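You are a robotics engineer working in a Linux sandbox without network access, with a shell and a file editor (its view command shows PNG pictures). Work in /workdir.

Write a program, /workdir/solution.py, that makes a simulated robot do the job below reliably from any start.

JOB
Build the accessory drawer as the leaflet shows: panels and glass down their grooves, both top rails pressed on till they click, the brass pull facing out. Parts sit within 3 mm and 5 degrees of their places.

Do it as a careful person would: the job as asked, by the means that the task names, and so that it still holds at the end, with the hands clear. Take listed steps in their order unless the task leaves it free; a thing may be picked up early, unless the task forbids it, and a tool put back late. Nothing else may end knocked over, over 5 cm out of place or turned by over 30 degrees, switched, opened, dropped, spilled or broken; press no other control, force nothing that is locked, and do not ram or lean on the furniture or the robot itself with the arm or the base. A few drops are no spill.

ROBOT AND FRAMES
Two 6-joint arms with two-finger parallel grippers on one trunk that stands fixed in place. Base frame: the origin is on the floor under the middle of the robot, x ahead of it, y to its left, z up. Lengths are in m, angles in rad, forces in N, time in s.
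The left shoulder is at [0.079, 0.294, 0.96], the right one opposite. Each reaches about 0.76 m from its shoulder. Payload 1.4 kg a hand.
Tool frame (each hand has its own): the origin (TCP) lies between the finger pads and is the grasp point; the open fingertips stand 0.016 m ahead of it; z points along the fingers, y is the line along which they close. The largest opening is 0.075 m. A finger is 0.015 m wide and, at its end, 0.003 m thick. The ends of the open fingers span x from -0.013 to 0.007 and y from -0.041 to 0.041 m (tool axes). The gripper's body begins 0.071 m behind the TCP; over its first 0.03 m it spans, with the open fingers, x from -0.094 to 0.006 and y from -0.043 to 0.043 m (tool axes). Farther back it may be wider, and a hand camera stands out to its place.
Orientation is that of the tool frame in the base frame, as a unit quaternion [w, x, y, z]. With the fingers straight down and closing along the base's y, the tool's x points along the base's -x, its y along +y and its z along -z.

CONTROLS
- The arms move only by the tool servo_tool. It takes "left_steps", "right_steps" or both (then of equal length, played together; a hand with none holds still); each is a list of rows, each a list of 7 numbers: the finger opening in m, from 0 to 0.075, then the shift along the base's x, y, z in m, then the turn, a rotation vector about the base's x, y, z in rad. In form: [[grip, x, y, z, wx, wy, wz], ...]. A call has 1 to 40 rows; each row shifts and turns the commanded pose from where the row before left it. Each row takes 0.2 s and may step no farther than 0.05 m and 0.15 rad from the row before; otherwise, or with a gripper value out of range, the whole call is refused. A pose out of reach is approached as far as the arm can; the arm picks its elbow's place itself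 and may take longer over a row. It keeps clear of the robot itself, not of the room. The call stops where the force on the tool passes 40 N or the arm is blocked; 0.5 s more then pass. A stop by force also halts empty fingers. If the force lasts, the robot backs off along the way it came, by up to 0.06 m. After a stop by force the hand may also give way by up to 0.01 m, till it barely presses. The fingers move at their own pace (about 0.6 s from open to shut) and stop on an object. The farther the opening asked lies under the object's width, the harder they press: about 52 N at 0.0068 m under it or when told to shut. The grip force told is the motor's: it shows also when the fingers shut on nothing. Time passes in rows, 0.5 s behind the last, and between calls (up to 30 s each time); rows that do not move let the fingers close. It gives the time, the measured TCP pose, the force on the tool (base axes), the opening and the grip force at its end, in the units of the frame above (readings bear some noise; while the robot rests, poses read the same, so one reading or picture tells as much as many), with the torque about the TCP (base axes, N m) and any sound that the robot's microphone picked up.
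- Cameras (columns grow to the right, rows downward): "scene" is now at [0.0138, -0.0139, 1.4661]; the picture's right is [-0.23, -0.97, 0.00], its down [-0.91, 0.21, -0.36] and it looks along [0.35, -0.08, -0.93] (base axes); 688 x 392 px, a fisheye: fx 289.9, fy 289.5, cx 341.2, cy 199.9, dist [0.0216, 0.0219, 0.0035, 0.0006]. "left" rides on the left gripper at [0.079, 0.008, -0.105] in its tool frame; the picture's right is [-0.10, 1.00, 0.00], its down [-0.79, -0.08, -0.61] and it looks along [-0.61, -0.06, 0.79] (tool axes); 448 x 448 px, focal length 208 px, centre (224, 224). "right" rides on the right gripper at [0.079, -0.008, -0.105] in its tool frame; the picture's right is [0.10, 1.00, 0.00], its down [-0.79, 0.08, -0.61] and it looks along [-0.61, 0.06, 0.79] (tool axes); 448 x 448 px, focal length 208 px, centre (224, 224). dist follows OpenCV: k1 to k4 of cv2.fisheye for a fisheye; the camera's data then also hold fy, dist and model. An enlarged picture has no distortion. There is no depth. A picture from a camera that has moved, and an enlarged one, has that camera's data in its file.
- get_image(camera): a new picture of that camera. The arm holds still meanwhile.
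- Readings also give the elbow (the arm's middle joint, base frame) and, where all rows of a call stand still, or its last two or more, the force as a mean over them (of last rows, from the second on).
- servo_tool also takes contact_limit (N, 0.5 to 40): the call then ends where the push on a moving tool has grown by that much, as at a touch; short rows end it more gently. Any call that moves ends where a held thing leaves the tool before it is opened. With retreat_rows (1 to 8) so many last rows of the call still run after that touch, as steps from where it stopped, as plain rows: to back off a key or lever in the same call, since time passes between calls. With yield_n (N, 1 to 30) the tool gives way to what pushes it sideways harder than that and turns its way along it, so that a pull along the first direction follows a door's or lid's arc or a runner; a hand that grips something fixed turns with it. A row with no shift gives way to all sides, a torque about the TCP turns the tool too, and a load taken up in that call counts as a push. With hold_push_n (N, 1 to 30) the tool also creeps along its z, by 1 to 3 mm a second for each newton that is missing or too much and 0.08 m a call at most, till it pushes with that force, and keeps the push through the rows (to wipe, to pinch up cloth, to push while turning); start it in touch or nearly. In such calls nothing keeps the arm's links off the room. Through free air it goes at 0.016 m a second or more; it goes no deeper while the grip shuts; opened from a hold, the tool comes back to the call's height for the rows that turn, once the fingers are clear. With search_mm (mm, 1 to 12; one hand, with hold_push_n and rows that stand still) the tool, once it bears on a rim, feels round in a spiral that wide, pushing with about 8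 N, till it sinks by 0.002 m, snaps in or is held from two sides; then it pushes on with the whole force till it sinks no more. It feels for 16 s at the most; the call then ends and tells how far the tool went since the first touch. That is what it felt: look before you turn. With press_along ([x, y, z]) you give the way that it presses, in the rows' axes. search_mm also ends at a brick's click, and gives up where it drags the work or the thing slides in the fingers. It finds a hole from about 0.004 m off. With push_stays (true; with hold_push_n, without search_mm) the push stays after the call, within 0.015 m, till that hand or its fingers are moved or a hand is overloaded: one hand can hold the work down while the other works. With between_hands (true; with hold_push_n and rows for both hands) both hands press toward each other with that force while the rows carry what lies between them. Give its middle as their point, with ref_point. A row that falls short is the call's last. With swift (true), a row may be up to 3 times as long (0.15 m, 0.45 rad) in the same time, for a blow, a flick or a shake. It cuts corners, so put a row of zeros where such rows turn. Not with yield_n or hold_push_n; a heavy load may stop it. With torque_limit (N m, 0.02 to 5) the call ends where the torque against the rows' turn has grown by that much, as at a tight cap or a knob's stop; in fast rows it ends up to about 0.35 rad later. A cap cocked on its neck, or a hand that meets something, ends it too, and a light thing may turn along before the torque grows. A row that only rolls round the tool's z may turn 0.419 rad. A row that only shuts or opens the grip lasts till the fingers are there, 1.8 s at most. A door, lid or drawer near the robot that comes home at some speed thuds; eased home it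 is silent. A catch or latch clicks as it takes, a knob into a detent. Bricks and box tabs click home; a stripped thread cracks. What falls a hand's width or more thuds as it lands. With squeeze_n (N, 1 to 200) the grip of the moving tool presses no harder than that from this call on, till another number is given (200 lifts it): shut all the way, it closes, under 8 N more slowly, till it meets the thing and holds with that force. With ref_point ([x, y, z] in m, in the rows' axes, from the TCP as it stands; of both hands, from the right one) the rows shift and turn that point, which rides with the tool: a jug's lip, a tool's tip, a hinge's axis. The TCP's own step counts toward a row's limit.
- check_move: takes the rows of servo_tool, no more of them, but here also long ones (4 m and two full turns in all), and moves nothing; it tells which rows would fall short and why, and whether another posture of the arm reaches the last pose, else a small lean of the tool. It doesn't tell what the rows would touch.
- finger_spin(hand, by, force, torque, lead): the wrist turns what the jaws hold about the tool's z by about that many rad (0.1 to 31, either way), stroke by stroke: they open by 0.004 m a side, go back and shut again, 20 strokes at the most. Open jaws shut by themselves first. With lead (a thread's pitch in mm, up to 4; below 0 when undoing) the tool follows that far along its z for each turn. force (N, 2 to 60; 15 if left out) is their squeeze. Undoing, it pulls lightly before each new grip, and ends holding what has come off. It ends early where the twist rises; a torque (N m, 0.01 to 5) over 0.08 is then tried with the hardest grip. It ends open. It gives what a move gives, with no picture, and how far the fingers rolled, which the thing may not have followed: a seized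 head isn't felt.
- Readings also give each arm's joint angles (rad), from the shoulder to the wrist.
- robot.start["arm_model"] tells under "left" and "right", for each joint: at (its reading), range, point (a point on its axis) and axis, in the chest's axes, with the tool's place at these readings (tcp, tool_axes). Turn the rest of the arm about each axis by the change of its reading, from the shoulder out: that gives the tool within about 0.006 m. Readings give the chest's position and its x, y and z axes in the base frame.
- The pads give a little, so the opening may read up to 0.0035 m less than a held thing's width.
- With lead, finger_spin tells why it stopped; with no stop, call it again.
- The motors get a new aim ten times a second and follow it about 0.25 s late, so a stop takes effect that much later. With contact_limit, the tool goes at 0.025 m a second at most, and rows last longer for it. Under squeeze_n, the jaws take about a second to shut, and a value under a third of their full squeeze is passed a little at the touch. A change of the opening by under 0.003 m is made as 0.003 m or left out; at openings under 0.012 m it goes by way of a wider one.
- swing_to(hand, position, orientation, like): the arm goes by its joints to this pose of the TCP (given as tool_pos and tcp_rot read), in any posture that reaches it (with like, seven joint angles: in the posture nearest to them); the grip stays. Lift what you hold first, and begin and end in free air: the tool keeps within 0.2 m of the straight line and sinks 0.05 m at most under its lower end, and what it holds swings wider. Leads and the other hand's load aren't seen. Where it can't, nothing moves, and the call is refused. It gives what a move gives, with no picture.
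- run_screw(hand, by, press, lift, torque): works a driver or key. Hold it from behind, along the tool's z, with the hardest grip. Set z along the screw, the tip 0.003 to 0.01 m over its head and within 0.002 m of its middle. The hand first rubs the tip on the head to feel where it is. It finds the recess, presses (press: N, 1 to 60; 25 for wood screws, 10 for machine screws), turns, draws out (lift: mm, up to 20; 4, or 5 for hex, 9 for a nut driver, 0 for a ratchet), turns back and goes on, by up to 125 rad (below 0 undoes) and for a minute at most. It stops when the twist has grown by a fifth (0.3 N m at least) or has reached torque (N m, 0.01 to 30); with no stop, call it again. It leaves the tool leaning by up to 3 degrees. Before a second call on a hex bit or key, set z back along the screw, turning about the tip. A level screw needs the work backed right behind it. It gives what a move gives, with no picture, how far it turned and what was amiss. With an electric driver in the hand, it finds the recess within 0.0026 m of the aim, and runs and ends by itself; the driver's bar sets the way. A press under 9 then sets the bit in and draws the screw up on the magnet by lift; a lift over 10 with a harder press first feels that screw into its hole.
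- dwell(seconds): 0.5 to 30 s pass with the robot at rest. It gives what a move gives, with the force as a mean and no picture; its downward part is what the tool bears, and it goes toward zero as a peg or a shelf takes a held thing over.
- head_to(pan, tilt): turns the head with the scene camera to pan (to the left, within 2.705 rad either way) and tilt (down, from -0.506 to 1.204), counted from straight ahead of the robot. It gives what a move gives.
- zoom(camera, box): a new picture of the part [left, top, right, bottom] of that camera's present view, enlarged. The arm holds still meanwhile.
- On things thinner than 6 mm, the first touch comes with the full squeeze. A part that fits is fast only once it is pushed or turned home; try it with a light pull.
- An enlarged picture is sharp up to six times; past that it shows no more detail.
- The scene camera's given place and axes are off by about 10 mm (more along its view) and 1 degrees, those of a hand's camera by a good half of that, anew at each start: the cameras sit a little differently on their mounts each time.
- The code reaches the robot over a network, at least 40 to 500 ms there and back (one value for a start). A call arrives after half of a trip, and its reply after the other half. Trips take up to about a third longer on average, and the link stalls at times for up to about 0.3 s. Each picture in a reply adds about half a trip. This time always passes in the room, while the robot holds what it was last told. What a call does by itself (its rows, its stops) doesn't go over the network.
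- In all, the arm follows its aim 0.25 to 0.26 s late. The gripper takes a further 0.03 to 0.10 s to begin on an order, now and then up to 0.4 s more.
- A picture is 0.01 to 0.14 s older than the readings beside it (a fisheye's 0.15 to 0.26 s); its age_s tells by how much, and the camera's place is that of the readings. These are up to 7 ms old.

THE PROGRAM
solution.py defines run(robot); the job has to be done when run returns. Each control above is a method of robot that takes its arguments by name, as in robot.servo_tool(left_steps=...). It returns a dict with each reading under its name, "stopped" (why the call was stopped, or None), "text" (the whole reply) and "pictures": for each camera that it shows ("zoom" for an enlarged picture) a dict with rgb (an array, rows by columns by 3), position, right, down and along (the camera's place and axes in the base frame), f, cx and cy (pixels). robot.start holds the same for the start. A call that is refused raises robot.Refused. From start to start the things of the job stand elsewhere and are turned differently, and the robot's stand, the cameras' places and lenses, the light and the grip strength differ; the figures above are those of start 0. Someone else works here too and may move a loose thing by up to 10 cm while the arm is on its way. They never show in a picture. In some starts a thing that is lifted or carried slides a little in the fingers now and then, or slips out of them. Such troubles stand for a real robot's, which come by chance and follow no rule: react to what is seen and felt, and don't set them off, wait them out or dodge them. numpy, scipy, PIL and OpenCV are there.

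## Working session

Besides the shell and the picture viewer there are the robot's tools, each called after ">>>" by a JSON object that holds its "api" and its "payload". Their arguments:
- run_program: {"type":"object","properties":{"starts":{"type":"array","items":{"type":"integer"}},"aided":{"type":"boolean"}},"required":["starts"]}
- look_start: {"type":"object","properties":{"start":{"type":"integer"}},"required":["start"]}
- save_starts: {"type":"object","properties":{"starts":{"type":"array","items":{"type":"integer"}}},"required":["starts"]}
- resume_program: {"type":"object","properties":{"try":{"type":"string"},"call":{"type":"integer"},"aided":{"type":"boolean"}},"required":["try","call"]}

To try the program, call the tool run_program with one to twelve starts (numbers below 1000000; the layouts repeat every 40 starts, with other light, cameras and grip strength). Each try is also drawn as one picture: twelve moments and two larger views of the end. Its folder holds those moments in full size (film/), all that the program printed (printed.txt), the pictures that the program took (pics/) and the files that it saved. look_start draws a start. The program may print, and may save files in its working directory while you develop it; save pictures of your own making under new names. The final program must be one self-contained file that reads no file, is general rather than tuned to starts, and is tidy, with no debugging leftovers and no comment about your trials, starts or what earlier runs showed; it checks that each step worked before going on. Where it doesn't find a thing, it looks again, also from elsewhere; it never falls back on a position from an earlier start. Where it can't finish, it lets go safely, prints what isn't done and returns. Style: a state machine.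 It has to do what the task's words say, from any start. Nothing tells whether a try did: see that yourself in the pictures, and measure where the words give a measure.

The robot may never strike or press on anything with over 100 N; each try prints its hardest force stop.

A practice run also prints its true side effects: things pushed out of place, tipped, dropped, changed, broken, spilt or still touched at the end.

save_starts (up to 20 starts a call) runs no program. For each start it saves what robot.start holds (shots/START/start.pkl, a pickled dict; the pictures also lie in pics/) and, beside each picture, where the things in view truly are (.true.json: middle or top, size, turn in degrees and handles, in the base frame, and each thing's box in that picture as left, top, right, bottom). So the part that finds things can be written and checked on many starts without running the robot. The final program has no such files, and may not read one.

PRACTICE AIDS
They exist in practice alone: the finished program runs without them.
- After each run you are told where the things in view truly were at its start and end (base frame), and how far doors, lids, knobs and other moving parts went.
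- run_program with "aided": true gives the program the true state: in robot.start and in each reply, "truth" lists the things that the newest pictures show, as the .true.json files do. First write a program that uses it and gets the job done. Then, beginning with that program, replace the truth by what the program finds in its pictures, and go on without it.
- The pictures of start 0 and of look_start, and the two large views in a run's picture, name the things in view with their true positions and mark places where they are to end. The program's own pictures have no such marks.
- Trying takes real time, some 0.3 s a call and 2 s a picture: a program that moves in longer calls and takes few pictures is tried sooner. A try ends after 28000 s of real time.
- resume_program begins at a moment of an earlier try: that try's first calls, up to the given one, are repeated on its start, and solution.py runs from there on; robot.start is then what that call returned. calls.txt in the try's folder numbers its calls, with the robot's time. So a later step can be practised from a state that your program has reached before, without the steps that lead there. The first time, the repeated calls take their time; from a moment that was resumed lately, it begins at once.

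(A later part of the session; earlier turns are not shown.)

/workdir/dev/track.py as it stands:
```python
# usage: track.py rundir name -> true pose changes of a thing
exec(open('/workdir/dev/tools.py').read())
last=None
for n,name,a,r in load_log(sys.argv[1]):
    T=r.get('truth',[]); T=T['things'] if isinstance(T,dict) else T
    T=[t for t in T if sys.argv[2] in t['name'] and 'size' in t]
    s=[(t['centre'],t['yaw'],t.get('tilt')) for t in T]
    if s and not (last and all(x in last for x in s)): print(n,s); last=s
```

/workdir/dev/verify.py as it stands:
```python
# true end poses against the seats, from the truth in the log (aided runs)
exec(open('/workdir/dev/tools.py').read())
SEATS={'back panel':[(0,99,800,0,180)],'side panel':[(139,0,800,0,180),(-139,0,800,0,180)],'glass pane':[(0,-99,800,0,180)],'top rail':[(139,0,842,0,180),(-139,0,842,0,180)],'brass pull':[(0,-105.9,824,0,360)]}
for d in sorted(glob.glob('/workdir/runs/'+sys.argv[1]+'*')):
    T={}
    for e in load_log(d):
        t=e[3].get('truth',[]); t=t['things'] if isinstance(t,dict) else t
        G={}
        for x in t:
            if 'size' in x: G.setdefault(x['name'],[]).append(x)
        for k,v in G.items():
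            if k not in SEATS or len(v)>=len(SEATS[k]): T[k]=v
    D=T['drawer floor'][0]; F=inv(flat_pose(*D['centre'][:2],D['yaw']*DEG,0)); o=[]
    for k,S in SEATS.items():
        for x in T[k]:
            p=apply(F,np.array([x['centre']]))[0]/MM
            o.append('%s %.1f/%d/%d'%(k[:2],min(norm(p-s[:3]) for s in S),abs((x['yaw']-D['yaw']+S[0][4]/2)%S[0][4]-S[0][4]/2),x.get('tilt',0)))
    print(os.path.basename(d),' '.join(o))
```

>>> {"api": "run_program", "payload": {"starts": [167,168,169,170,171,172,173,174,175,176,177,201], "aided": true}}

```text
start 167: the program ran to its end; ended at 779 s after 536 calls; force stops 0; side effects: none; picture: runs/047_start167/film.png
truly, at the start (base frame, m): drawer floor middle [0.455, -0.059, 0.796], turned -179.0 degrees; side panel middle [0.469, 0.131, 0.784], turned -90.0 degrees; side panel middle [0.468, 0.196, 0.784], turned -90.0 degrees; back panel middle [0.442, -0.365, 0.784], turned 0.0 degrees; glass pane middle [0.441, -0.3, 0.784], turned 0.0 degrees; brass pull middle [0.288, 0.243, 0.756], turned -69.0 degrees; top rail middle [0.438, 0.27, 0.762], turned -90.0 degrees; top rail middle [0.401, -0.491, 0.758], turned 47.0 degrees; grey work board middle [0.44, -0.085, 0.752], turned -90.0 degrees
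truly, at the end (base frame, m): drawer floor middle [0.388, -0.086, 0.796], turned -137.0 degrees; side panel middle [0.287, -0.182, 0.8], turned -136.0 degrees; side panel middle [0.489, 0.009, 0.8], turned -137.0 degrees; back panel middle [0.456, -0.157, 0.8], turned 43.0 degrees; glass pane middle [0.32, -0.013, 0.8], turned 43.0 degrees; brass pull middle [0.315, -0.009, 0.824], turned -137.0 degrees; top rail middle [0.488, 0.01, 0.842], turned -137.0 degrees; top rail middle [0.287, -0.181, 0.842], turned -136.0 degrees
The drawer is built.

start 168: the program ran to its end; ended at 665 s after 534 calls; force stops 0; side effects: none; picture: runs/047_start168/film.png
truly, at the start (base frame, m): drawer floor middle [0.396, -0.02, 0.796], turned 17.0 degrees; side panel middle [0.415, 0.176, 0.784], turned -89.0 degrees; side panel middle [0.414, 0.241, 0.784], turned -89.0 degrees; back panel middle [0.389, -0.319, 0.784], turned 1.0 degrees; glass pane middle [0.389, -0.254, 0.784], turned 1.0 degrees; brass pull middle [0.251, 0.167, 0.756], turned -168.0 degrees; top rail middle [0.397, 0.392, 0.755], turned -131.0 degrees; top rail middle [0.39, -0.472, 0.755], turned -155.0 degrees; grey work board middle [0.387, -0.039, 0.752], turned -89.0 degrees
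truly, at the end (base frame, m): drawer floor middle [0.362, -0.039, 0.796], turned -97.0 degrees; side panel middle [0.345, -0.177, 0.8], turned 83.0 degrees; side panel middle [0.378, 0.099, 0.8], turned 83.0 degrees; back panel middle [0.459, -0.051, 0.8], turned -97.0 degrees; glass pane middle [0.263, -0.027, 0.8], turned -97.0 degrees; brass pull middle [0.256, -0.026, 0.824], turned -97.0 degrees; top rail middle [0.344, -0.177, 0.842], turned 83.0 degrees; top rail middle [0.379, 0.099, 0.842], turned -97.0 degrees
The drawer is built.

start 169: the program ran to its end; ended at 702 s after 507 calls; force stops 0; side effects: none; picture: runs/047_start169/film.png
truly, at the start (base frame, m): drawer floor middle [0.41, -0.123, 0.796], turned 79.0 degrees; side panel middle [0.419, 0.111, 0.784], turned -90.0 degrees; side panel middle [0.419, 0.176, 0.784], turned -90.0 degrees; back panel middle [0.384, -0.383, 0.784], turned 0.0 degrees; glass pane middle [0.385, -0.318, 0.784], turned 0.0 degrees; brass pull middle [0.232, 0.098, 0.756], turned 18.0 degrees; top rail middle [0.404, 0.339, 0.755], turned 38.0 degrees; top rail middle [0.371, -0.514, 0.754], turned -176.0 degrees; grey work board middle [0.387, -0.103, 0.752], turned -90.0 degrees; white lounge t-shirt middle [0.688, -0.182, 0.784], its own corners (two of the hem, then the upper outer ends) [[0.782, -0.174, 0.743], [0.678, -0.2, 0.742], [0.769, -0.053, 0.752], [0.757, -0.242, 0.741]], the middle of its top edge [0.578, -0.15, 0.745], 12% lying open; olive lounge shorts middle [0.699, 0.135, 0.77], its own corners (two of the hem, then the upper outer ends) [[0.748, 0.126, 0.741], [0.744, 0.237, 0.741], [0.627, 0.26, 0.744], [0.602, 0.118, 0.743]], the middle of its top edge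 [0.676, 0.216, 0.741], 19% lying open
truly, at the end (base frame, m): drawer floor middle [0.41, -0.123, 0.796], turned 79.0 degrees; side panel middle [0.385, -0.259, 0.8], turned -100.0 degrees; side panel middle [0.436, 0.014, 0.8], turned -101.0 degrees; back panel middle [0.312, -0.105, 0.8], turned 79.0 degrees; glass pane middle [0.508, -0.14, 0.8], turned 79.0 degrees; brass pull middle [0.514, -0.142, 0.824], turned 79.0 degrees; top rail middle [0.435, 0.014, 0.842], turned 79.0 degrees; top rail middle [0.384, -0.259, 0.842], turned -100.0 degrees
The drawer is built.

start 170: the program ran to its end; ended at 596 s after 445 calls; force stops 0; side effects: none; picture: runs/047_start170/film.png
truly, at the start (base frame, m): drawer floor middle [0.367, 0.0, 0.796], turned 178.0 degrees; side panel middle [0.401, 0.241, 0.784], turned -91.0 degrees; side panel middle [0.401, 0.306, 0.784], turned -91.0 degrees; back panel middle [0.365, -0.253, 0.784], turned -1.0 degrees; glass pane middle [0.366, -0.188, 0.784], turned -1.0 degrees; brass pull middle [0.247, 0.23, 0.756], turned 163.0 degrees; top rail middle [0.372, 0.45, 0.756], turned 140.0 degrees; top rail middle [0.348, -0.412, 0.755], turned 126.0 degrees; grey work board middle [0.368, 0.027, 0.752], turned -91.0 degrees
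truly, at the end (base frame, m): drawer floor middle [0.367, -0.001, 0.796], turned 178.0 degrees; side panel middle [0.228, 0.005, 0.8], turned 178.0 degrees; side panel middle [0.506, -0.006, 0.8], turned 178.0 degrees; back panel middle [0.365, -0.1, 0.8], turned -2.0 degrees; glass pane middle [0.369, 0.099, 0.8], turned -2.0 degrees; brass pull middle [0.37, 0.106, 0.824], turned 178.0 degrees; top rail middle [0.228, 0.003, 0.842], turned -2.0 degrees; top rail middle [0.506, -0.005, 0.842], turned 179.0 degrees
The drawer is built.

start 171: the program ran to its end; ended at 642 s after 474 calls; force stops 0; side effects: none; picture: runs/047_start171/film.png
truly, at the start (base frame, m): drawer floor middle [0.425, -0.19, 0.796], turned -90.0 degrees; side panel middle [0.455, 0.025, 0.784], turned -90.0 degrees; side panel middle [0.455, 0.09, 0.784], turned -90.0 degrees; back panel middle [0.425, -0.47, 0.784], turned 0.0 degrees; glass pane middle [0.425, -0.405, 0.784], turned 0.0 degrees; brass pull middle [0.278, 0.153, 0.756], turned -118.0 degrees; top rail middle [0.419, 0.254, 0.754], turned 125.0 degrees; top rail middle [0.428, -0.601, 0.754], turned 105.0 degrees; grey work board middle [0.425, -0.19, 0.752], turned -90.0 degrees; white lounge t-shirt middle [0.738, -0.283, 0.784], its own corners (two of the hem, then the upper outer ends) [[0.832, -0.275, 0.743], [0.728, -0.301, 0.742], [0.819, -0.154, 0.752], [0.807, -0.342, 0.741]], the middle of its top edge [0.628, -0.251, 0.745], 12% lying open
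truly, at the end (base frame, m): drawer floor middle [0.425, -0.19, 0.796], turned -90.0 degrees; side panel middle [0.426, -0.329, 0.8], turned -90.0 degrees; side panel middle [0.426, -0.051, 0.8], turned -90.0 degrees; back panel middle [0.524, -0.189, 0.8], turned 90.0 degrees; glass pane middle [0.326, -0.19, 0.8], turned 90.0 degrees; brass pull middle [0.319, -0.19, 0.824], turned -90.0 degrees; top rail middle [0.425, -0.051, 0.842], turned 90.0 degrees; top rail middle [0.425, -0.329, 0.842], turned 90.0 degrees
approach: the second top rail is not where it was seen
The drawer is built.

start 172: the program ran to its end; ended at 791 s after 532 calls; force stops 0; side effects: none; picture: runs/047_start172/film.png
truly, at the start (base frame, m): drawer floor middle [0.473, -0.058, 0.796], turned 81.0 degrees; side panel middle [0.468, 0.151, 0.784], turned -90.0 degrees; side panel middle [0.468, 0.216, 0.784], turned -90.0 degrees; back panel middle [0.44, -0.344, 0.784], turned 0.0 degrees; glass pane middle [0.439, -0.279, 0.784], turned 0.0 degrees; brass pull middle [0.297, -0.023, 0.756], turned -3.0 degrees; top rail middle [0.479, 0.363, 0.754], turned -125.0 degrees; top rail middle [0.35, -0.455, 0.76], turned 108.0 degrees; grey work board middle [0.439, -0.064, 0.752], turned -90.0 degrees
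truly, at the end (base frame, m): drawer floor middle [0.392, -0.063, 0.796], turned 52.0 degrees; side panel middle [0.478, 0.046, 0.8], turned -128.0 degrees; side panel middle [0.307, -0.173, 0.8], turned -128.0 degrees; back panel middle [0.314, -0.002, 0.8], turned 52.0 degrees; glass pane middle [0.471, -0.124, 0.8], turned 52.0 degrees; brass pull middle [0.476, -0.127, 0.824], turned 52.0 degrees; top rail middle [0.478, 0.046, 0.842], turned -128.0 degrees; top rail middle [0.306, -0.172, 0.842], turned 52.0 degrees
The drawer is built.

start 173: the program ran to its end; ended at 737 s after 558 calls; force stops 0; side effects: none; picture: runs/047_start173/film.png
truly, at the start (base frame, m): drawer floor middle [0.456, 0.066, 0.796], turned -178.0 degrees; side panel middle [0.47, 0.23, 0.784], turned -91.0 degrees; side panel middle [0.471, 0.295, 0.784], turned -91.0 degrees; back panel middle [0.433, -0.265, 0.784], turned -1.0 degrees; glass pane middle [0.434, -0.2, 0.784], turned -1.0 degrees; brass pull middle [0.286, 0.325, 0.756], turned -120.0 degrees; top rail middle [0.451, 0.451, 0.755], turned 47.0 degrees; top rail middle [0.38, -0.417, 0.754], turned 72.0 degrees; grey work board middle [0.437, 0.015, 0.752], turned -91.0 degrees
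truly, at the end (base frame, m): drawer floor middle [0.384, 0.015, 0.796], turned -148.0 degrees; side panel middle [0.266, -0.059, 0.8], turned -148.0 degrees; side panel middle [0.502, 0.087, 0.8], turned -148.0 degrees; back panel middle [0.437, -0.069, 0.8], turned 32.0 degrees; glass pane middle [0.331, 0.099, 0.8], turned 32.0 degrees; brass pull middle [0.328, 0.105, 0.824], turned -148.0 degrees; top rail middle [0.502, 0.088, 0.842], turned 32.0 degrees; top rail middle [0.266, -0.059, 0.842], turned -148.0 degrees
lift: the right arm was stopped: stopped in row 6 (right hand): the held thing left the tool; the commanded pose is now the measured one
The drawer is built.

start 174: the program ran to its end; ended at 994 s after 728 calls; force stops 0; side effects: none; picture: runs/047_start174/film.png
truly, at the start (base frame, m): drawer floor middle [0.468, -0.217, 0.796], turned -77.0 degrees; side panel middle [0.451, 0.02, 0.784], turned -89.0 degrees; side panel middle [0.45, 0.085, 0.784], turned -89.0 degrees; back panel middle [0.433, -0.475, 0.784], turned 1.0 degrees; glass pane middle [0.431, -0.41, 0.784], turned 1.0 degrees; brass pull middle [0.299, 0.096, 0.756], turned -175.0 degrees; top rail middle [0.501, 0.209, 0.754], turned -76.0 degrees; top rail middle [0.355, -0.58, 0.759], turned -85.0 degrees; grey work board middle [0.426, -0.195, 0.752], turned -89.0 degrees
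truly, at the end (base frame, m): drawer floor middle [0.369, -0.196, 0.796], turned -82.0 degrees; side panel middle [0.351, -0.059, 0.8], turned 98.0 degrees; side panel middle [0.388, -0.334, 0.8], turned -82.0 degrees; back panel middle [0.467, -0.182, 0.8], turned -82.0 degrees; glass pane middle [0.271, -0.211, 0.8], turned 98.0 degrees; brass pull middle [0.264, -0.212, 0.824], turned -82.0 degrees; top rail middle [0.35, -0.059, 0.842], turned -82.0 degrees; top rail middle [0.388, -0.334, 0.842], turned -82.0 degrees
drag: the drawer does not follow the hand
carry: the right arm was stopped: stopped in row 6 (right hand): the held thing left the tool; the commanded pose is now the measured one
carry: the right arm was stopped: stopped in row 4 (right hand): the held thing left the tool; the commanded pose is now the measured one
approach: the brass pull is not where it was seen
carry: the left arm was stopped: stopped in row 22 (left hand): the held thing left the tool; the commanded pose is now the measured one
The drawer is built.

start 175: the program ran to its end; ended at 619 s after 475 calls; force stops 0; side effects: none; picture: runs/047_start175/film.png
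truly, at the start (base frame, m): drawer floor middle [0.494, -0.112, 0.796], turned -174.0 degrees; side panel middle [0.505, 0.175, 0.784], turned -90.0 degrees; side panel middle [0.505, 0.24, 0.784], turned -90.0 degrees; back panel middle [0.475, -0.32, 0.784], turned 0.0 degrees; glass pane middle [0.475, -0.255, 0.784], turned 0.0 degrees; brass pull middle [0.323, 0.247, 0.756], turned 68.0 degrees; top rail middle [0.496, 0.328, 0.76], turned 74.0 degrees; top rail middle [0.434, -0.483, 0.754], turned -12.0 degrees
truly, at the end (base frame, m): drawer floor middle [0.427, -0.041, 0.796], turned -133.0 degrees; side panel middle [0.333, -0.144, 0.8], turned -132.0 degrees; side panel middle [0.522, 0.06, 0.8], turned -133.0 degrees; back panel middle [0.501, -0.108, 0.8], turned 47.0 degrees; glass pane middle [0.353, 0.025, 0.8], turned 47.0 degrees; brass pull middle [0.348, 0.03, 0.824], turned -133.0 degrees; top rail middle [0.521, 0.061, 0.842], turned 47.0 degrees; top rail middle [0.333, -0.144, 0.842], turned 47.0 degrees
The drawer is built.

start 176: the program ran to its end; ended at 677 s after 508 calls; force stops 0; side effects: none; picture: runs/047_start176/film.png
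truly, at the start (base frame, m): drawer floor middle [0.493, -0.163, 0.796], turned 167.0 degrees; side panel middle [0.506, 0.08, 0.784], turned -89.0 degrees; side panel middle [0.506, 0.145, 0.784], turned -89.0 degrees; back panel middle [0.481, -0.415, 0.784], turned 1.0 degrees; glass pane middle [0.48, -0.35, 0.784], turned 1.0 degrees; brass pull middle [0.32, 0.239, 0.756], turned -164.0 degrees; top rail middle [0.475, 0.22, 0.762], turned -89.0 degrees; top rail middle [0.459, -0.578, 0.753], turned 100.0 degrees; grey work board middle [0.478, -0.135, 0.752], turned -89.0 degrees
truly, at the end (base frame, m): drawer floor middle [0.429, -0.133, 0.796], turned 168.0 degrees; side panel middle [0.565, -0.161, 0.8], turned -12.0 degrees; side panel middle [0.293, -0.105, 0.8], turned 168.0 degrees; back panel middle [0.409, -0.23, 0.8], turned -12.0 degrees; glass pane middle [0.449, -0.036, 0.8], turned -12.0 degrees; brass pull middle [0.45, -0.029, 0.824], turned 168.0 degrees; top rail middle [0.292, -0.104, 0.842], turned 168.0 degrees; top rail middle [0.565, -0.161, 0.842], turned 168.0 degrees
The drawer is built.

start 177: the program ran to its end; ended at 660 s after 423 calls; force stops 0; side effects: none; picture: runs/047_start177/film.png
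truly, at the start (base frame, m): drawer floor middle [0.416, -0.13, 0.796], turned -90.0 degrees; side panel middle [0.448, 0.085, 0.784], turned -90.0 degrees; side panel middle [0.448, 0.15, 0.784], turned -90.0 degrees; back panel middle [0.414, -0.41, 0.784], turned 0.0 degrees; glass pane middle [0.414, -0.345, 0.784], turned 0.0 degrees; brass pull middle [0.267, 0.056, 0.756], turned -103.0 degrees; top rail middle [0.478, 0.276, 0.754], turned -48.0 degrees; top rail middle [0.437, -0.552, 0.756], turned -130.0 degrees; grey work board middle [0.416, -0.13, 0.752], turned -90.0 degrees
truly, at the end (base frame, m): drawer floor middle [0.416, -0.13, 0.796], turned -90.0 degrees; side panel middle [0.415, -0.269, 0.8], turned -90.0 degrees; side panel middle [0.418, 0.009, 0.8], turned -90.0 degrees; back panel middle [0.516, -0.131, 0.8], turned 90.0 degrees; glass pane middle [0.318, -0.128, 0.8], turned 90.0 degrees; brass pull middle [0.267, 0.056, 0.756], turned -103.0 degrees; top rail middle [0.484, 0.273, 0.754], turned -50.0 degrees; top rail middle [0.437, -0.553, 0.756], turned -130.0 degrees
descend: the left hand is held up
descend: the left hand is held up
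descend: the left hand is held up
descend: the left hand is held up
descend: the fingers do not get round the first top rail
descend: the left hand is held up
descend: the fingers do not get round the first top rail
descend: the left hand is held up
Not done: first top rail, second top rail, brass pull.

start 201: the program ran to its end; ended at 1098 s after 709 calls; force stops 0; side effects: none; picture: runs/047_start201/film.png
truly, at the start (base frame, m): drawer floor middle [0.478, -0.057, 0.796], turned -87.0 degrees; side panel middle [0.458, 0.181, 0.784], turned -89.0 degrees; side panel middle [0.457, 0.246, 0.784], turned -89.0 degrees; back panel middle [0.437, -0.314, 0.784], turned 1.0 degrees; glass pane middle [0.436, -0.249, 0.784], turned 1.0 degrees; brass pull middle [0.256, -0.067, 0.755], turned -118.0 degrees; top rail middle [0.423, 0.38, 0.757], turned 125.0 degrees; top rail middle [0.444, -0.435, 0.759], turned 61.0 degrees; grey work board middle [0.432, -0.034, 0.752], turned -89.0 degrees
truly, at the end (base frame, m): drawer floor middle [0.385, -0.034, 0.796], turned -123.0 degrees; side panel middle [0.31, -0.152, 0.8], turned -123.0 degrees; side panel middle [0.461, 0.081, 0.8], turned -123.0 degrees; back panel middle [0.468, -0.087, 0.8], turned 57.0 degrees; glass pane middle [0.302, 0.02, 0.8], turned 57.0 degrees; brass pull middle [0.296, 0.024, 0.824], turned -123.0 degrees; top rail middle [0.46, 0.082, 0.842], turned 57.0 degrees; top rail middle [0.309, -0.151, 0.842], turned 57.0 degrees
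grasp: the fingers did not shut squarely on the brass pull
grasp: the fingers did not shut squarely on the brass pull
The drawer is built.
```

```bash
cd /workdir && export OMP_NUM_THREADS=1; python3 dev/verify.py 047 2>&1 | tail -14; for d in runs/047_*; do echo -n "$d $(grep -c 'HEARD.*snap' $d/dbg.txt); "; done; echo; grep -n "" runs/047_start177/dbg.txt | tail -130 | cut -c1-190
```

```text
047_start167 ba 1.5/0/0 si 1.4/1/0 si 0.7/0/0 gl 0.8/0/0 to 2.0/0/0 to 0.7/1/0 br 0.9/0/3
047_start168 ba 1.3/0/0 si 0.1/0/0 si 0.9/0/0 gl 0.7/0/1 to 1.1/0/0 to 0.1/0/0 br 0.9/0/4
047_start169 ba 1.2/0/0 si 1.6/1/0 si 0.8/0/0 gl 2.1/0/0 to 1.6/0/0 to 0.7/1/0 br 1.2/0/3
047_start170 ba 1.5/0/0 si 1.2/0/0 si 0.2/0/0 gl 1.8/0/0 to 0.9/0/0 to 0.9/1/0 br 1.4/0/3
047_start171 ba 1.0/0/0 si 1.0/0/0 si 1.0/0/0 gl 0.0/0/0 to 0.0/0/0 to 0.0/0/0 br 0.1/0/4
047_start172 ba 0.1/0/0 si 0.7/0/0 si 0.7/0/0 gl 1.0/0/0 to 0.7/0/0 to 0.7/0/0 br 1.3/0/3
047_start173 ba 0.5/0/0 si 0.4/0/0 si 1.7/0/0 gl 0.5/0/0 to 0.7/0/0 to 0.4/0/0 br 0.2/0/3
047_start174 ba 0.2/0/0 si 1.5/0/0 si 0.5/0/0 gl 1.2/0/1 to 0.7/0/0 to 0.5/0/0 br 1.3/0/4
047_start175 ba 1.7/0/0 si 1.6/1/0 si 0.7/0/0 gl 2.2/0/0 to 0.9/0/0 to 1.6/0/0 br 2.0/0/4
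047_start176 ba 0.6/0/0 si 0.9/0/0 si 0.9/0/0 gl 0.6/0/0 to 1.0/0/0 to 0.9/0/0 br 1.1/0/3
047_start177 ba 1.4/0/0 si 1.0/0/0 si 2.0/0/0 gl 2.2/0/0 to 286.5/40/0 to 297.5/40/7 br 202.7/13/16
047_start201 ba 0.9/0/0 si 1.6/0/0 si 1.6/0/0 gl 0.1/0/1 to 0.9/0/0 to 0.5/0/0 br 0.4/0/4
runs/047_start167 2; runs/047_start168 2; runs/047_start169 2; runs/047_start170 2; runs/047_start171 2; runs/047_start172 2; runs/047_start173 2; runs/047_start174 2; runs/047_start175 2; runs/047_start176 2; runs/047_start177 0; runs/047_start201 2; 
224:280 351s LOOK_ROUND
225:   284 best drawer floor 0.90 (417.0 -124.3 748.0 | y-90.5 p-0.0 r0.0)
226:   285 best first top rail 0.92 (481.3 281.2 755.4 | y41.2 p-0.0 r-7.3)
227:   286 best first top rail 0.93 (482.4 281.9 753.3 | y41.3 p-0.3 r-7.7)
228:   287 best first top rail 0.92 (478.9 280.6 758.7 | y41.2 p0.3 r-0.4)
229:   288 best first top rail 0.62 (233.8 -311.8 752.8 | y92.3 p-8.4 r-5.2)
230:   289 best first top rail 0.63 (234.1 -333.2 752.0 | y91.8 p-6.7 r-5.2)
231:   290 best second top rail 0.96 (437.3 -547.3 757.0 | y140.1 p-4.1 r-3.8)
232:   291 best brass pull 0.81 (268.2 60.7 757.1 | y-103.8 p-3.3 r17.6)
233:   291 best brass pull 0.78 (268.3 60.8 756.7 | y76.1 p3.5 r-17.5)
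234:291 356s PLAN
235:TASK first top rail left to drawer floor take (-1.9 0.0 12.4 | y180.0 p7.0 r180.0) goal (-139.0 0.0 94.0 | y90.0 p0.0 r0.0) ()
236:291 356s APPROACH
237:   293 obs l[0.8 -1.7 -1.1|-1.1 9.0 -18.8] M 92 T 96 d[-0.4 -0.1 -0.1|0.1 0.8 0.5]
238:294 374s DESCEND
239:   296 obs l[0.8 -1.6 -1.1|-1.2 8.7 -18.9] M 90 T 92 d[0.1 -0.1 -0.1|-0.0 -0.0 -0.2]
240:   298 obs l[1.0 -1.6 -1.0|-1.3 8.2 -19.8] M 86 T 93 d[0.1 -0.0 -0.0|-0.0 0.1 -0.3]
241:   300 obs l[1.1 -1.5 -1.0|-1.4 8.1 -20.6] M 89 T 93 d[0.2 -0.1 -0.0|0.1 -0.2 -0.1]
242:PRINT descend: the left hand is held up
243:300 381s RECOVER
244:   grip 0.0369
245:303 386s LOOK_ROUND
246:   307 best drawer floor 0.89 (417.0 -124.3 748.0 | y-90.6 p-0.0 r0.0)
247:   308 best first top rail 0.93 (482.6 281.6 753.8 | y41.3 p-0.3 r-7.6)
248:   309 best first top rail 0.90 (481.3 281.6 755.1 | y41.2 p-0.2 r-0.1)
249:   310 best first top rail 0.79 (472.9 274.1 758.5 | y42.1 p-6.2 r-7.6)
250:   311 best first top rail 0.61 (233.9 -312.3 752.8 | y92.5 p-9.4 r-5.3)
251:   312 best first top rail 0.58 (234.0 -335.5 752.6 | y92.0 p-7.4 r-5.2)
252:   313 best second top rail 0.96 (437.3 -547.3 757.2 | y140.1 p-4.1 r-3.7)
253:   314 best brass pull 0.81 (268.1 60.7 757.3 | y-103.8 p-3.4 r17.6)
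254:   314 best brass pull 0.82 (268.3 60.7 756.9 | y76.1 p3.5 r-17.5)
255:314 390s PLAN
256:TASK first top rail left to drawer floor take (-7.5 0.0 12.7 | y180.0 p28.0 r180.0) goal (-139.0 0.0 94.0 | y90.0 p0.0 r0.0) ()
257:314 390s APPROACH
258:   316 obs l[0.6 -1.3 -1.4|-0.9 8.2 -18.4] M 92 T 90 d[0.1 0.0 -0.2|-0.2 0.7 0.0]
259:317 409s DESCEND
260:   319 obs l[0.6 -1.2 -1.3|-0.5 7.3 -18.6] M 94 T 89 d[0.1 -0.2 0.1|-0.1 0.1 -0.6]
261:   321 obs l[0.7 -1.3 -1.3|-0.7 7.0 -19.3] M 87 T 83 d[-0.1 0.2 -0.0|-0.1 0.3 -0.1]
262:   323 obs l[0.6 -1.5 -1.3|-2.0 6.6 -20.5] M 88 T 79 d[0.6 0.3 -0.0|-0.1 -0.3 0.5]
263:PRINT descend: the left hand is held up
264:323 415s RECOVER
265:   grip 0.0369
266:326 421s LOOK_ROUND
267:   330 best drawer floor 0.89 (417.1 -124.3 748.0 | y-90.6 p-0.0 r0.0)
268:   331 best first top rail 0.93 (482.0 281.1 755.4 | y41.2 p-0.0 r-7.3)
269:   332 best first top rail 0.91 (481.6 281.6 755.2 | y41.2 p-0.2 r-0.2)
270:   333 best first top rail 0.56 (464.8 265.3 751.8 | y41.2 p0.4 r-7.9)
271:   334 best first top rail 0.61 (233.8 -312.4 753.1 | y92.4 p-8.8 r-5.3)
272:   335 best first top rail 0.59 (233.8 -335.6 753.2 | y91.8 p-6.8 r-5.3)
273:   336 best second top rail 0.96 (437.3 -547.4 757.0 | y140.1 p-4.1 r-3.7)
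274:   337 best brass pull 0.75 (268.0 60.5 758.1 | y75.8 p4.2 r-18.2)
275:   337 best brass pull 0.76 (268.1 60.6 757.8 | y75.9 p4.2 r-18.0)
276:337 425s PLAN
277:TASK first top rail left to board take (3.9 0.0 12.8 | y180.0 p-14.0 r180.0) goal (-320.0 15.0 5.9 | y0.0 p0.0 r0.0) ()
278:337 425s APPROACH
279:   339 obs l[0.7 -2.2 -0.7|-1.3 8.1 -19.3] M 85 T 80 d[3.8 -0.2 -0.1|1.2 0.9 1.3]
280:340 467s DESCEND
281:   342 obs l[0.9 -2.1 -0.7|-2.0 8.2 -18.3] M 85 T 86 d[1.8 -0.1 -0.1|0.4 0.2 0.5]
282:   344 obs l[1.0 -2.0 -0.8|-2.0 8.0 -19.0] M 86 T 85 d[1.5 0.0 -0.1|0.2 -0.0 -0.3]
283:   346 obs l[1.0 -1.8 -0.8|-1.3 8.0 -19.2] M 87 T 85 d[1.2 0.1 -0.1|0.1 -0.2 -0.3]
284:   348 obs l[1.0 -1.8 -0.8|-1.0 7.9 -19.4] M 87 T 79 d[-0.1 0.2 0.0|-0.1 -0.1 -0.2]
285:PRINT descend: the fingers do not get round the first top rail
286:348 476s RECOVER
287:   grip 0.0369
288:351 482s LOOK_ROUND
289:   355 best drawer floor 0.89 (417.1 -124.3 748.0 | y-90.6 p-0.0 r0.0)
290:   356 best first top rail 0.93 (483.5 281.8 753.3 | y41.2 p-0.3 r-7.6)
291:   357 best first top rail 0.94 (481.8 281.4 755.4 | y41.2 p-0.2 r0.1)
292:   358 best first top rail 0.92 (479.0 280.0 760.0 | y41.1 p0.5 r-0.5)
293:   359 best first top rail 0.60 (233.7 -312.1 753.2 | y92.3 p-8.4 r-5.3)
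294:   360 best first top rail 0.61 (234.1 -335.0 752.3 | y92.1 p-7.8 r-5.2)
295:   361 best second top rail 0.96 (437.3 -547.4 757.1 | y140.1 p-4.1 r-3.8)
296:   362 best brass pull 0.81 (268.3 60.7 757.2 | y-103.9 p-3.4 r17.6)
297:   362 best brass pull 0.76 (268.4 60.7 756.8 | y-104.0 p-3.6 r17.6)
298:362 486s PLAN
299:TASK first top rail left to board take (3.9 0.0 12.8 | y180.0 p-14.0 r180.0) goal (-320.0 15.0 5.9 | y180.0 p0.0 r0.0) ()
300:362 486s APPROACH
301:   364 obs l[0.7 -2.2 -0.6|-1.1 7.5 -19.2] M 85 T 88 d[2.8 -0.1 -0.1|1.5 1.0 0.6]
302:365 527s DESCEND
303:   367 obs l[0.9 -2.0 -0.6|-1.2 7.6 -18.7] M 82 T 84 d[2.6 -0.1 -0.1|0.3 0.2 0.5]
304:   369 obs l[1.1 -1.7 -0.7|-0.8 8.1 -19.5] M 85 T 85 d[1.7 -0.1 -0.1|0.1 0.0 0.3]
305:   371 obs l[1.3 -1.6 -0.8|-0.6 7.9 -20.4] M 85 T 87 d[1.2 0.0 -0.0|0.1 0.1 0.0]
306:PRINT descend: the left hand is held up
307:371 534s RECOVER
308:   grip 0.0369
309:374 540s LOOK_ROUND
310:   378 best drawer floor 0.89 (417.1 -124.3 748.0 | y-90.6 p-0.0 r0.0)
311:   379 best first top rail 0.93 (483.3 281.6 753.6 | y41.2 p-0.2 r-7.7)
312:   380 best first top rail 0.90 (481.7 281.4 755.2 | y41.2 p-0.2 r-0.1)
313:   381 best first top rail 0.76 (470.9 272.7 759.5 | y42.2 p-7.5 r-1.3)
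314:   382 best first top rail 0.64 (407.3 526.7 757.3 | y1.0 p1.1 r-53.6)
315:   383 best first top rail 0.67 (233.8 -311.6 753.1 | y92.2 p-8.2 r-5.1)
316:   384 best second top rail 0.97 (437.4 -547.5 757.0 | y140.1 p-4.1 r-3.8)
317:   385 best brass pull 0.76 (268.9 60.8 755.5 | y-104.0 p-3.6 r17.9)
318:   385 best brass pull 0.84 (268.9 60.9 755.2 | y76.1 p3.6 r-17.6)
319:385 544s PLAN
320:TASK first top rail left to drawer floor take (-12.1 0.0 10.8 | y180.0 p49.0 r180.0) goal (-139.0 0.0 94.0 | y90.0 p0.0 r0.0) ()
321:385 544s APPROACH
322:   387 obs l[0.4 -1.1 -1.7|-1.4 8.9 -16.7] M 91 T 88 d[0.7 -0.1 -0.3|0.0 1.0 -1.3]
323:388 585s DESCEND
324:   390 obs l[0.4 -0.9 -1.7|-1.1 8.5 -17.3] M 90 T 75 d[1.5 0.1 0.1|0.6 0.0 0.0]
325:   392 obs l[0.5 -1.0 -1.6|-1.4 8.7 -17.0] M 92 T 74 d[0.5 0.1 0.2|-0.0 -1.0 -0.1]
326:   394 obs l[0.4 -1.1 -1.8|-1.6 8.9 -16.6] M 89 T 75 d[0.0 0.0 -0.0|-0.1 -0.4 -0.0]
327:   396 obs l[0.3 -1.1 -1.8|-2.2 8.8 -17.0] M 91 T 73 d[-0.0 0.1 -0.2|0.0 -0.0 -0.1]
328:PRINT descend: the fingers do not get round the first top rail
329:396 594s RECOVER
330:   grip 0.0369
331:399 599s LOOK_ROUND
332:   403 best drawer floor 0.89 (417.1 -124.3 748.0 | y-90.6 p-0.0 r0.0)
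333:   404 best first top rail 0.94 (485.7 277.7 754.2 | y39.8 p-0.3 r-7.0)
334:   405 best first top rail 0.94 (486.5 278.3 753.3 | y39.8 p-0.3 r-7.0)
335:   406 best first top rail 0.92 (482.0 275.6 760.2 | y39.7 p0.5 r-6.6)
336:   407 best first top rail 0.66 (407.2 526.4 757.3 | y0.9 p1.1 r-53.6)
337:   408 best first top rail 0.63 (233.8 -311.7 752.7 | y92.3 p-8.6 r-5.2)
338:   409 best second top rail 0.96 (437.4 -547.5 757.0 | y140.0 p-4.1 r-3.8)
339:   410 best brass pull 0.82 (268.3 60.8 756.9 | y-103.9 p-3.4 r17.6)
340:   410 best brass pull 0.83 (268.4 60.8 756.5 | y76.1 p3.5 r-17.5)
341:410 603s PLAN
342:TASK first top rail left to drawer floor take (-1.9 0.0 12.4 | y180.0 p7.0 r180.0) goal (-139.0 0.0 94.0 | y90.0 p0.0 r0.0) ()
343:410 603s APPROACH
344:   412 obs l[0.8 -1.7 -1.0|-0.7 8.9 -18.9] M 91 T 98 d[-0.4 0.1 -0.2|1.3 0.9 -0.0]
345:413 644s DESCEND
346:   415 obs l[0.8 -1.7 -1.0|-0.9 8.8 -18.9] M 89 T 94 d[0.2 -0.0 -0.1|-0.0 -0.0 -0.2]
347:   417 obs l[0.8 -1.7 -1.0|-1.1 8.7 -19.7] M 91 T 95 d[0.3 -0.0 -0.0|-0.0 -0.1 -0.3]
348:   419 obs l[0.9 -1.7 -1.0|-1.4 8.3 -20.7] M 90 T 94 d[0.2 -0.0 -0.1|-0.0 -0.1 -0.2]
349:PRINT descend: the left hand is held up
350:419 650s RECOVER
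351:   grip 0.0369
352:422 656s LOOK_ROUND
353:PRINT Not done: first top rail, second top rail, brass pull.
```

```bash
cd /workdir && cat src/e_move.py && cat dev/pics.py dev/calls.py
```

```text
# ---------------------------------------------------------------- moving

class Trouble(Exception):
    """A step did not go as expected."""


class Mover:
    """Moves one arm at a time, to poses that are meant truly and not as read."""

    def __init__(self, world):
        self.world = world

    def send(self, arm, rows):
        for first in range(0, len(rows), 40):
            batch = rows[first:first + 40]
            reply = self.world.robot.servo_tool(**{arm.name + '_steps': batch})
            self.world.update(reply)
            for row in batch:
                arm.aim = pose(rot(row[4:]) @ arm.aim[:3, :3], arm.aim[:3, 3] + row[1:4])
            if reply['stopped']:
                arm.aim = arm.tool
                raise Trouble('the %s arm was stopped: %s' % (arm.name, reply['stopped']))

    def set_grip(self, arm, opening):
        arm.grip = min(opening, WIDEST)
        self.send(arm, [[float(arm.grip), 0, 0, 0, 0, 0, 0]] * 2)

    def straight(self, arm, tool, speed=0.06):
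        if (arm.tool - arm.aim)[2, 3] > 0.035 and tool[2, 3] < arm.hand.world[2, 3]:
            raise Trouble('the %s hand is held up' % arm.name)
        self.send(arm, rows_through([arm.tool, arm.tool_at(arm.within_reach(tool))], arm.grip, speed))

    def rise(self, arm, height, speed=0.06):
        self.straight(arm, raised(arm.hand.world, height), speed)

    def lift_clear(self, arm):
        """Raise the load straight out of whatever stands around it."""
        heights = np.arange(0.035, 0.12, 0.02)
        free = clearance(arm.load.hull + heights[:, None, None] * [0, 0, 1], self.world.obstacles(arm.hand))
        self.rise(arm, heights[np.minimum(free, 0.008).argmax()])

    def draw_in(self, arm):
        """Bring a load from the table's edge in over the board while it is still low."""
        board = self.world.board.world
        lacking = -0.09 - (inv(board) @ arm.load.world)[1, 3]
        for inward, aside in product(np.arange(min(lacking, 0.1), 0.025, -0.02), (0, 0.04, -0.04, 0.08, -0.08)):
            tools = np.array([shift(*board[:3, :2] @ [aside, inward] * share) @ arm.hand.world for share in np.linspace(0.2, 1, 9)])
            if arm.strain(tools[-1]) < 6 and clearance(apply(tools, arm.laden_hull), self.world.obstacles(arm.hand)).min() > 0.012:
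                return self.straight(arm, tools[-1])

    def let_go(self, arm, opening, along_fingers=False):
        """Open the fingers and draw them away."""
        self.relax(arm)
        if arm.load:
            arm.load.attach(None)
        arm.load = None
        self.set_grip(arm, opening)
        above = drawn_back(arm.hand.world, 0.055, along_fingers)
        self.straight(arm, above)
        if not near(above, arm.hand.world, 10, 12):
            self.straight(arm, above)
        arm.aim = arm.tool

    def relax(self, arm):
        """Take back what the soft arm was told beyond what it touches."""
        if not near(arm.aim, arm.tool, 1, 2):
            self.send(arm, rows_through([arm.aim, arm.tool], arm.grip, 0.06))

    def press(self, arm, force):
        """Push the load straight down with this force."""
        aim = arm.wound_up(arm.load.world[:3, 3], [0, 0, -force])
        self.send(arm, rows_through([arm.aim, aim], arm.grip, 0.03))

    def sweep(self, arm, stops):
        """Readings along a path that is straight in the joints between these stops."""
        return [arm.tool_at(a + (b - a) * share) for a, b in chain(stops)
                for share in np.linspace(0, 1, int(abs(b - a).max() / 0.04) + 2)]

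    def lifted(self, arm, angles, height):
        """Stops on the way straight up from these joint angles, until the tool is at this height."""
        tool = arm.tool_at(angles)
        rises = np.arange(height - tool[2, 3], 0, -0.04)[::-1]
        return [angles] + [arm.nearest_angles(raised(tool, rise)) for rise in rises]

    def route(self, arm, angles):
        """Rows that lead to these joint angles over whatever lies between, or None."""
        points = arm.laden_hull
        obstacles = self.world.obstacles(arm.hand) + self.world.other(arm).bodies
        best = (-np.inf, None)
        for height in BOARD_TOP + np.array([0, 0.08, 0.12, 0.15, 0.18, 0.21, 0.24, 0.28, 0.32]):
            path = self.sweep(arm, self.lifted(arm, arm.angles, height) + self.lifted(arm, angles, height)[::-1])
            truly = np.array([tool @ arm.correction(tool) for tool in path])
            spots = apply(truly, points)
            free = clearance(spots, obstacles)
            wanted = np.min([free[end] + 0.2 * norm((spots - spots[end])[..., :2]).max(1) for end in (0, -1)], 0)
            spare = (free - np.minimum(wanted - 0.004, 0.025)).min()
            if spare > best[0] and free.min() > min(0.004, free[0], free[-1]) - 0.003:
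                best = spare, path
            if best[0] >= 0:
                break
        return best[1] and rows_through([arm.tool] + best[1][1:], arm.grip, 0.15 if arm.load else 0.2)

    def can_travel(self, arm, tool):
        """Whether there is a way to this pose on which the robot does not meet itself."""
        rows = self.route(arm, arm.within_reach(tool))
        return rows and 'would meet' not in self.world.robot.check_move(**{arm.name + '_steps': rows[:40]})['text']

    def travel_to(self, arm, angles):
        rows = self.route(arm, angles)
        if not rows:
            raise Trouble('the %s arm has no free way' % arm.name)
        self.send(arm, rows)
        arm.aim = arm.tool

    def travel(self, arm, tool):
        self.travel_to(arm, arm.within_reach(tool))

    def park(self, arm):
        if not arm.parked:
            self.travel_to(arm, arm.rest_angles)

    def park_both(self, first):
        """Park the arms, this one first unless the other is in its way."""
        if not (first.parked or self.route(first, first.rest_angles)):
            first = self.world.other(first)
        self.park(first)
        self.park(self.world.other(first))


exec(open('/workdir/dev/tools.py').read())
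d=sys.argv[1]; R=Replay(d)
ims=[]
for n in map(int,sys.argv[4:]):
    ims.append(label(cv2.imread(d+'/pics/'+R.files[n]),n))
mont(ims,int(sys.argv[2]),int(sys.argv[3]))
# usage: calls.py rundir first last -> servo calls and replies in brief
exec(open('/workdir/dev/tools.py').read())
for n,name,a,r in load_log(sys.argv[1])[int(sys.argv[2]):int(sys.argv[3])+1]:
    if name!='servo_tool': continue
    h='left' if 'left_steps' in a else 'right'; rows=np.array(a[h+'_steps'])
    extra=[l for l in r['text'].split('\n') if not l.startswith(('left_','right_','chest','head','time_s'))]
    print(n,h[0],len(rows),(rows[:,1:4].sum(0)/MM).round(1),'->',np.array(r[h+'_tool_pos'])*1000,'F',r[h+'_contact_force'],'o',r[h+'_opening'],np.array(r[h+'_joint angles']).round(2),' '.join(extra)[:160])
```

```bash
cd /workdir && export OMP_NUM_THREADS=1 && python3 dev/calls.py runs/047_start177 291 303 | cut -c1-220; python3 dev/calls.py runs/047_start177 314 326 | cut -c1-200;  python3 dev/calls.py runs/047_start177 385 399 | cut -c1-200; python3 dev/pics.py runs/047_start177 3 500 293 296 298 300 323 348; python3 dev/track.py runs/047_start177 rail | head -20
```

```text
292 l 17 [ 346.3 -254.8 -192. ] -> [484.4 275.2 802.8] F [-7.4, 1.2, 1.0] o 0.0369 [-0.02  0.73  0.    1.55  0.71  1.54  0.69] left joints allow a turn about the tool's z of: [2.793, -1.396]
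294 l 2 [ 1.5 -1.3 -1.4] -> [486.6 274.9 802. ] F [-1.5, 0.2, -0.2] o 0.0369 [-0.02  0.73  0.    1.54  0.71  1.54  0.69] left joints allow a turn about the tool's z of: [2.793, -1.396]
295 l 6 [ -0.9  -1.1 -28.6] -> [487.  272.5 776.7] F [2.9, 0.9, 2.9] o 0.0369 [-0.01  0.78  0.    1.56  0.64  1.54  0.7 ] left joints allow a turn about the tool's z of: [2.793, -1.222]
297 l 6 [ -1.4   1.4 -25.6] -> [486.8 273.  775.4] F [-2.8, 0.0, 13.1] o 0.0369 [-0.02  0.78  0.    1.56  0.64  1.54  0.7 ] left joints allow a turn about the tool's z of: [2.793, -1.396]
299 l 6 [ -1.6   1.2 -26.5] -> [487.1 273.  774.5] F [-6.4, 1.5, 25.3] o 0.0369 [-0.02  0.79  0.    1.56  0.64  1.53  0.69] left joints allow a turn about the tool's z of: [2.793, -1.396]
301 l 8 [ 5.1 -2.5 53.7] -> [487.4 272.7 777.1] F [-0.2, 0.7, 1.9] o 0.0369 [-0.02  0.78  0.    1.56  0.64  1.52  0.69] left joints allow a turn about the tool's z of: [2.793, -1.396]
302 l 2 [0. 0. 0.] -> [487.4 272.7 777. ] F [-0.6, 0.6, 1.4] o 0.0369 [-0.02  0.78  0.    1.56  0.64  1.52  0.69] left joints allow a turn about the tool's z of: [2.793, -1.396]
303 l 8 [ 0.4  0.2 55. ] -> [487.3 273.7 824.3] F [0.3, 0.0, -2.0] o 0.0369 [-0.02  0.71  0.    1.49  0.8   1.52  0.69] left joints allow a turn about the tool's z of: [2.793, -1.396]
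315 l 17 [ 346.  -261.  -188.5] -> [483.3 269.9 805.7] F [0.0, 0.1, 0.8] o 0.0369 [0.1  0.52 0.   1.92 0.28 1.82 0.77] left joints allow a turn about the tool's z of: [2.967, -1.222]
317 l 2 [ 2.8  4.7 -2.1] -> [486.1 273.  803. ] F [-2.9, 0.3, 0.5] o 0.0369 [0.09 0.54 0.   1.91 0.28 1.82 0.76] left joints allow a turn about the tool's z of: [2.967, -1.222]
318 l 6 [ -0.2   1.4 -27.4] -> [486.8 274.6 778. ] F [-4.2, 0.7, 1.8] o 0.0369 [0.09 0.6  0.   1.93 0.2  1.83 0.77] left joints allow a turn about the tool's z of: [2.967, -1.222]
320 l 6 [ -1.1   1.  -25.2] -> [491.1 277.  774.7] F [-6.1, -0.7, 14.9] o 0.0369 [0.09 0.61 0.   1.94 0.16 1.84 0.75] left joints allow a turn about the tool's z of: [2.967, -1.222]
322 l 6 [ -5.7  -0.8 -23.8] -> [511.3 279.2 773.7] F [-10.3, -0.9, 20.0] o 0.0369 [0.09 0.63 0.   1.94 0.05 1.86 0.75] left joints allow a turn about the tool's z of: [2.967, -1.222]
324 l 8 [32.2  3.  46.5] -> [513.7 278.5 777.2] F [2.8, -0.9, -1.1] o 0.0369 [0.09 0.63 0.   1.93 0.06 1.87 0.76] left joints allow a turn about the tool's z of: [2.967, -1.222]
325 l 2 [0. 0. 0.] -> [513.7 278.9 776.8] F [-1.4, -0.4, 1.5] o 0.0369 [0.09 0.63 0.   1.93 0.06 1.87 0.76] left joints allow a turn about the tool's z of: [2.967, -1.222]
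326 l 8 [ 0.4  0.2 55.1] -> [511.5 279.4 824.5] F [-0.2, -0.2, -1.1] o 0.0369 [0.09 0.52 0.   1.87 0.24 1.87 0.76] left joints allow a turn about the tool's z of: [2.967, -1.222]
386 l 17 [ 345.6 -257.7 -188.2] -> [482.7 272.4 804.1] F [-1.7, 1.0, 1.2] o 0.0369 [ 0.22  0.46  0.    2.2  -0.18  2.15  0.77] left joints allow a turn about the tool's z of: [2.967, -1.222]
388 l 4 [4.  1.6 0.9] -> [485.7 274.3 806.5] F [-1.0, 0.3, 0.9] o 0.0369 [ 0.22  0.47  0.    2.19 -0.17  2.16  0.76] left joints allow a turn about the tool's z of: [2.967, -1.222]
389 l 6 [  0.8  -0.4 -29.7] -> [486.8 273.7 777.7] F [-3.0, 1.2, 3.7] o 0.0369 [ 0.22  0.56  0.    2.19 -0.26  2.16  0.76] left joints allow a turn about the tool's z of: [2.967, -1.222]
391 l 5 [  0.5   1.6 -23.2] -> [495.5 275.  761.2] F [-2.9, 1.1, 3.9] o 0.0369 [ 0.22  0.64  0.    2.17 -0.34  2.18  0.75] left joints allow a turn about the tool's z of: [2.967, -1.222]
393 l 5 [-7.6 -0.7 -7.6] -> [496.7 275.4 761. ] F [1.6, 0.4, 3.0] o 0.0369 [ 0.22  0.65  0.    2.15 -0.31  2.2   0.76] left joints allow a turn about the tool's z of: [2.967, -1.222]
395 l 5 [-8.7 -1.8 -7.4] -> [495.6 274.7 759.9] F [-4.1, 1.5, 7.0] o 0.0369 [ 0.23  0.65  0.    2.15 -0.31  2.2   0.76] left joints allow a turn about the tool's z of: [2.967, -1.222]
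397 l 6 [24.   2.2 22.8] -> [496.8 275.9 761.5] F [-0.9, 0.6, 0.3] o 0.0369 [ 0.23  0.65  0.    2.15 -0.31  2.21  0.75] left joints allow a turn about the tool's z of: [2.967, -1.222]
398 l 2 [0. 0. 0.] -> [496.9 275.9 761.6] F [-1.0, -0.1, -0.5] o 0.0369 [ 0.23  0.65  0.    2.15 -0.31  2.21  0.75] left joints allow a turn about the tool's z of: [2.967, -1.222]
399 l 8 [ 0.3  0.2 55.4] -> [495.5 275.5 813.8] F [2.3, -0.7, -3.7] o 0.0369 [ 0.23  0.49  0.    2.12 -0.11  2.21  0.75] left joints allow a turn about the tool's z of: [2.967, -1.222]
0 [([0.478, 0.276, 0.754], -48.0, 0), ([0.437, -0.552, 0.756], -130.0, 7)]
173 [([0.478, 0.276, 0.754], -48.0, 0), ([0.437, -0.553, 0.756], -130.0, 7)]
274 [([0.479, 0.277, 0.76], -48.0, 10), ([0.437, -0.553, 0.756], -130.0, 7)]
276 [([0.479, 0.278, 0.76], -49.0, 10), ([0.437, -0.553, 0.756], -130.0, 7)]
278 [([0.479, 0.278, 0.758], -50.0, 8), ([0.437, -0.553, 0.756], -130.0, 7)]
280 [([0.479, 0.277, 0.754], -49.0, 0), ([0.437, -0.553, 0.756], -130.0, 7)]
299 [([0.48, 0.277, 0.754], -49.0, 0), ([0.437, -0.553, 0.756], -130.0, 7)]
301 [([0.48, 0.276, 0.754], -49.0, 0), ([0.437, -0.553, 0.756], -130.0, 7)]
324 [([0.48, 0.277, 0.754], -49.0, 0), ([0.437, -0.553, 0.756], -130.0, 7)]
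326 [([0.48, 0.276, 0.754], -49.0, 0), ([0.437, -0.553, 0.756], -130.0, 7)]
391 [([0.483, 0.273, 0.754], -50.0, 0), ([0.437, -0.553, 0.756], -130.0, 7)]
418 [([0.484, 0.273, 0.754], -50.0, 0), ([0.437, -0.553, 0.756], -130.0, 7)]
```

View /tmp/a.png

```text
The path /tmp/a.png does not exist. Please provide a valid path.
```

```bash
cd /workdir && export OMP_NUM_THREADS=1 && python3 dev/pics.py runs/047_start177 3 500 293 296 298 300 323 348; ls runs/047_start177/film | head -20
```

```text
00_0s.png
01_33s.png
02_66s.png
03_85s.png
04_116s.png
05_153s.png
06_195s.png
07_248s.png
08_318s.png
09_374s.png
10_489s.png
11_660s.png
```

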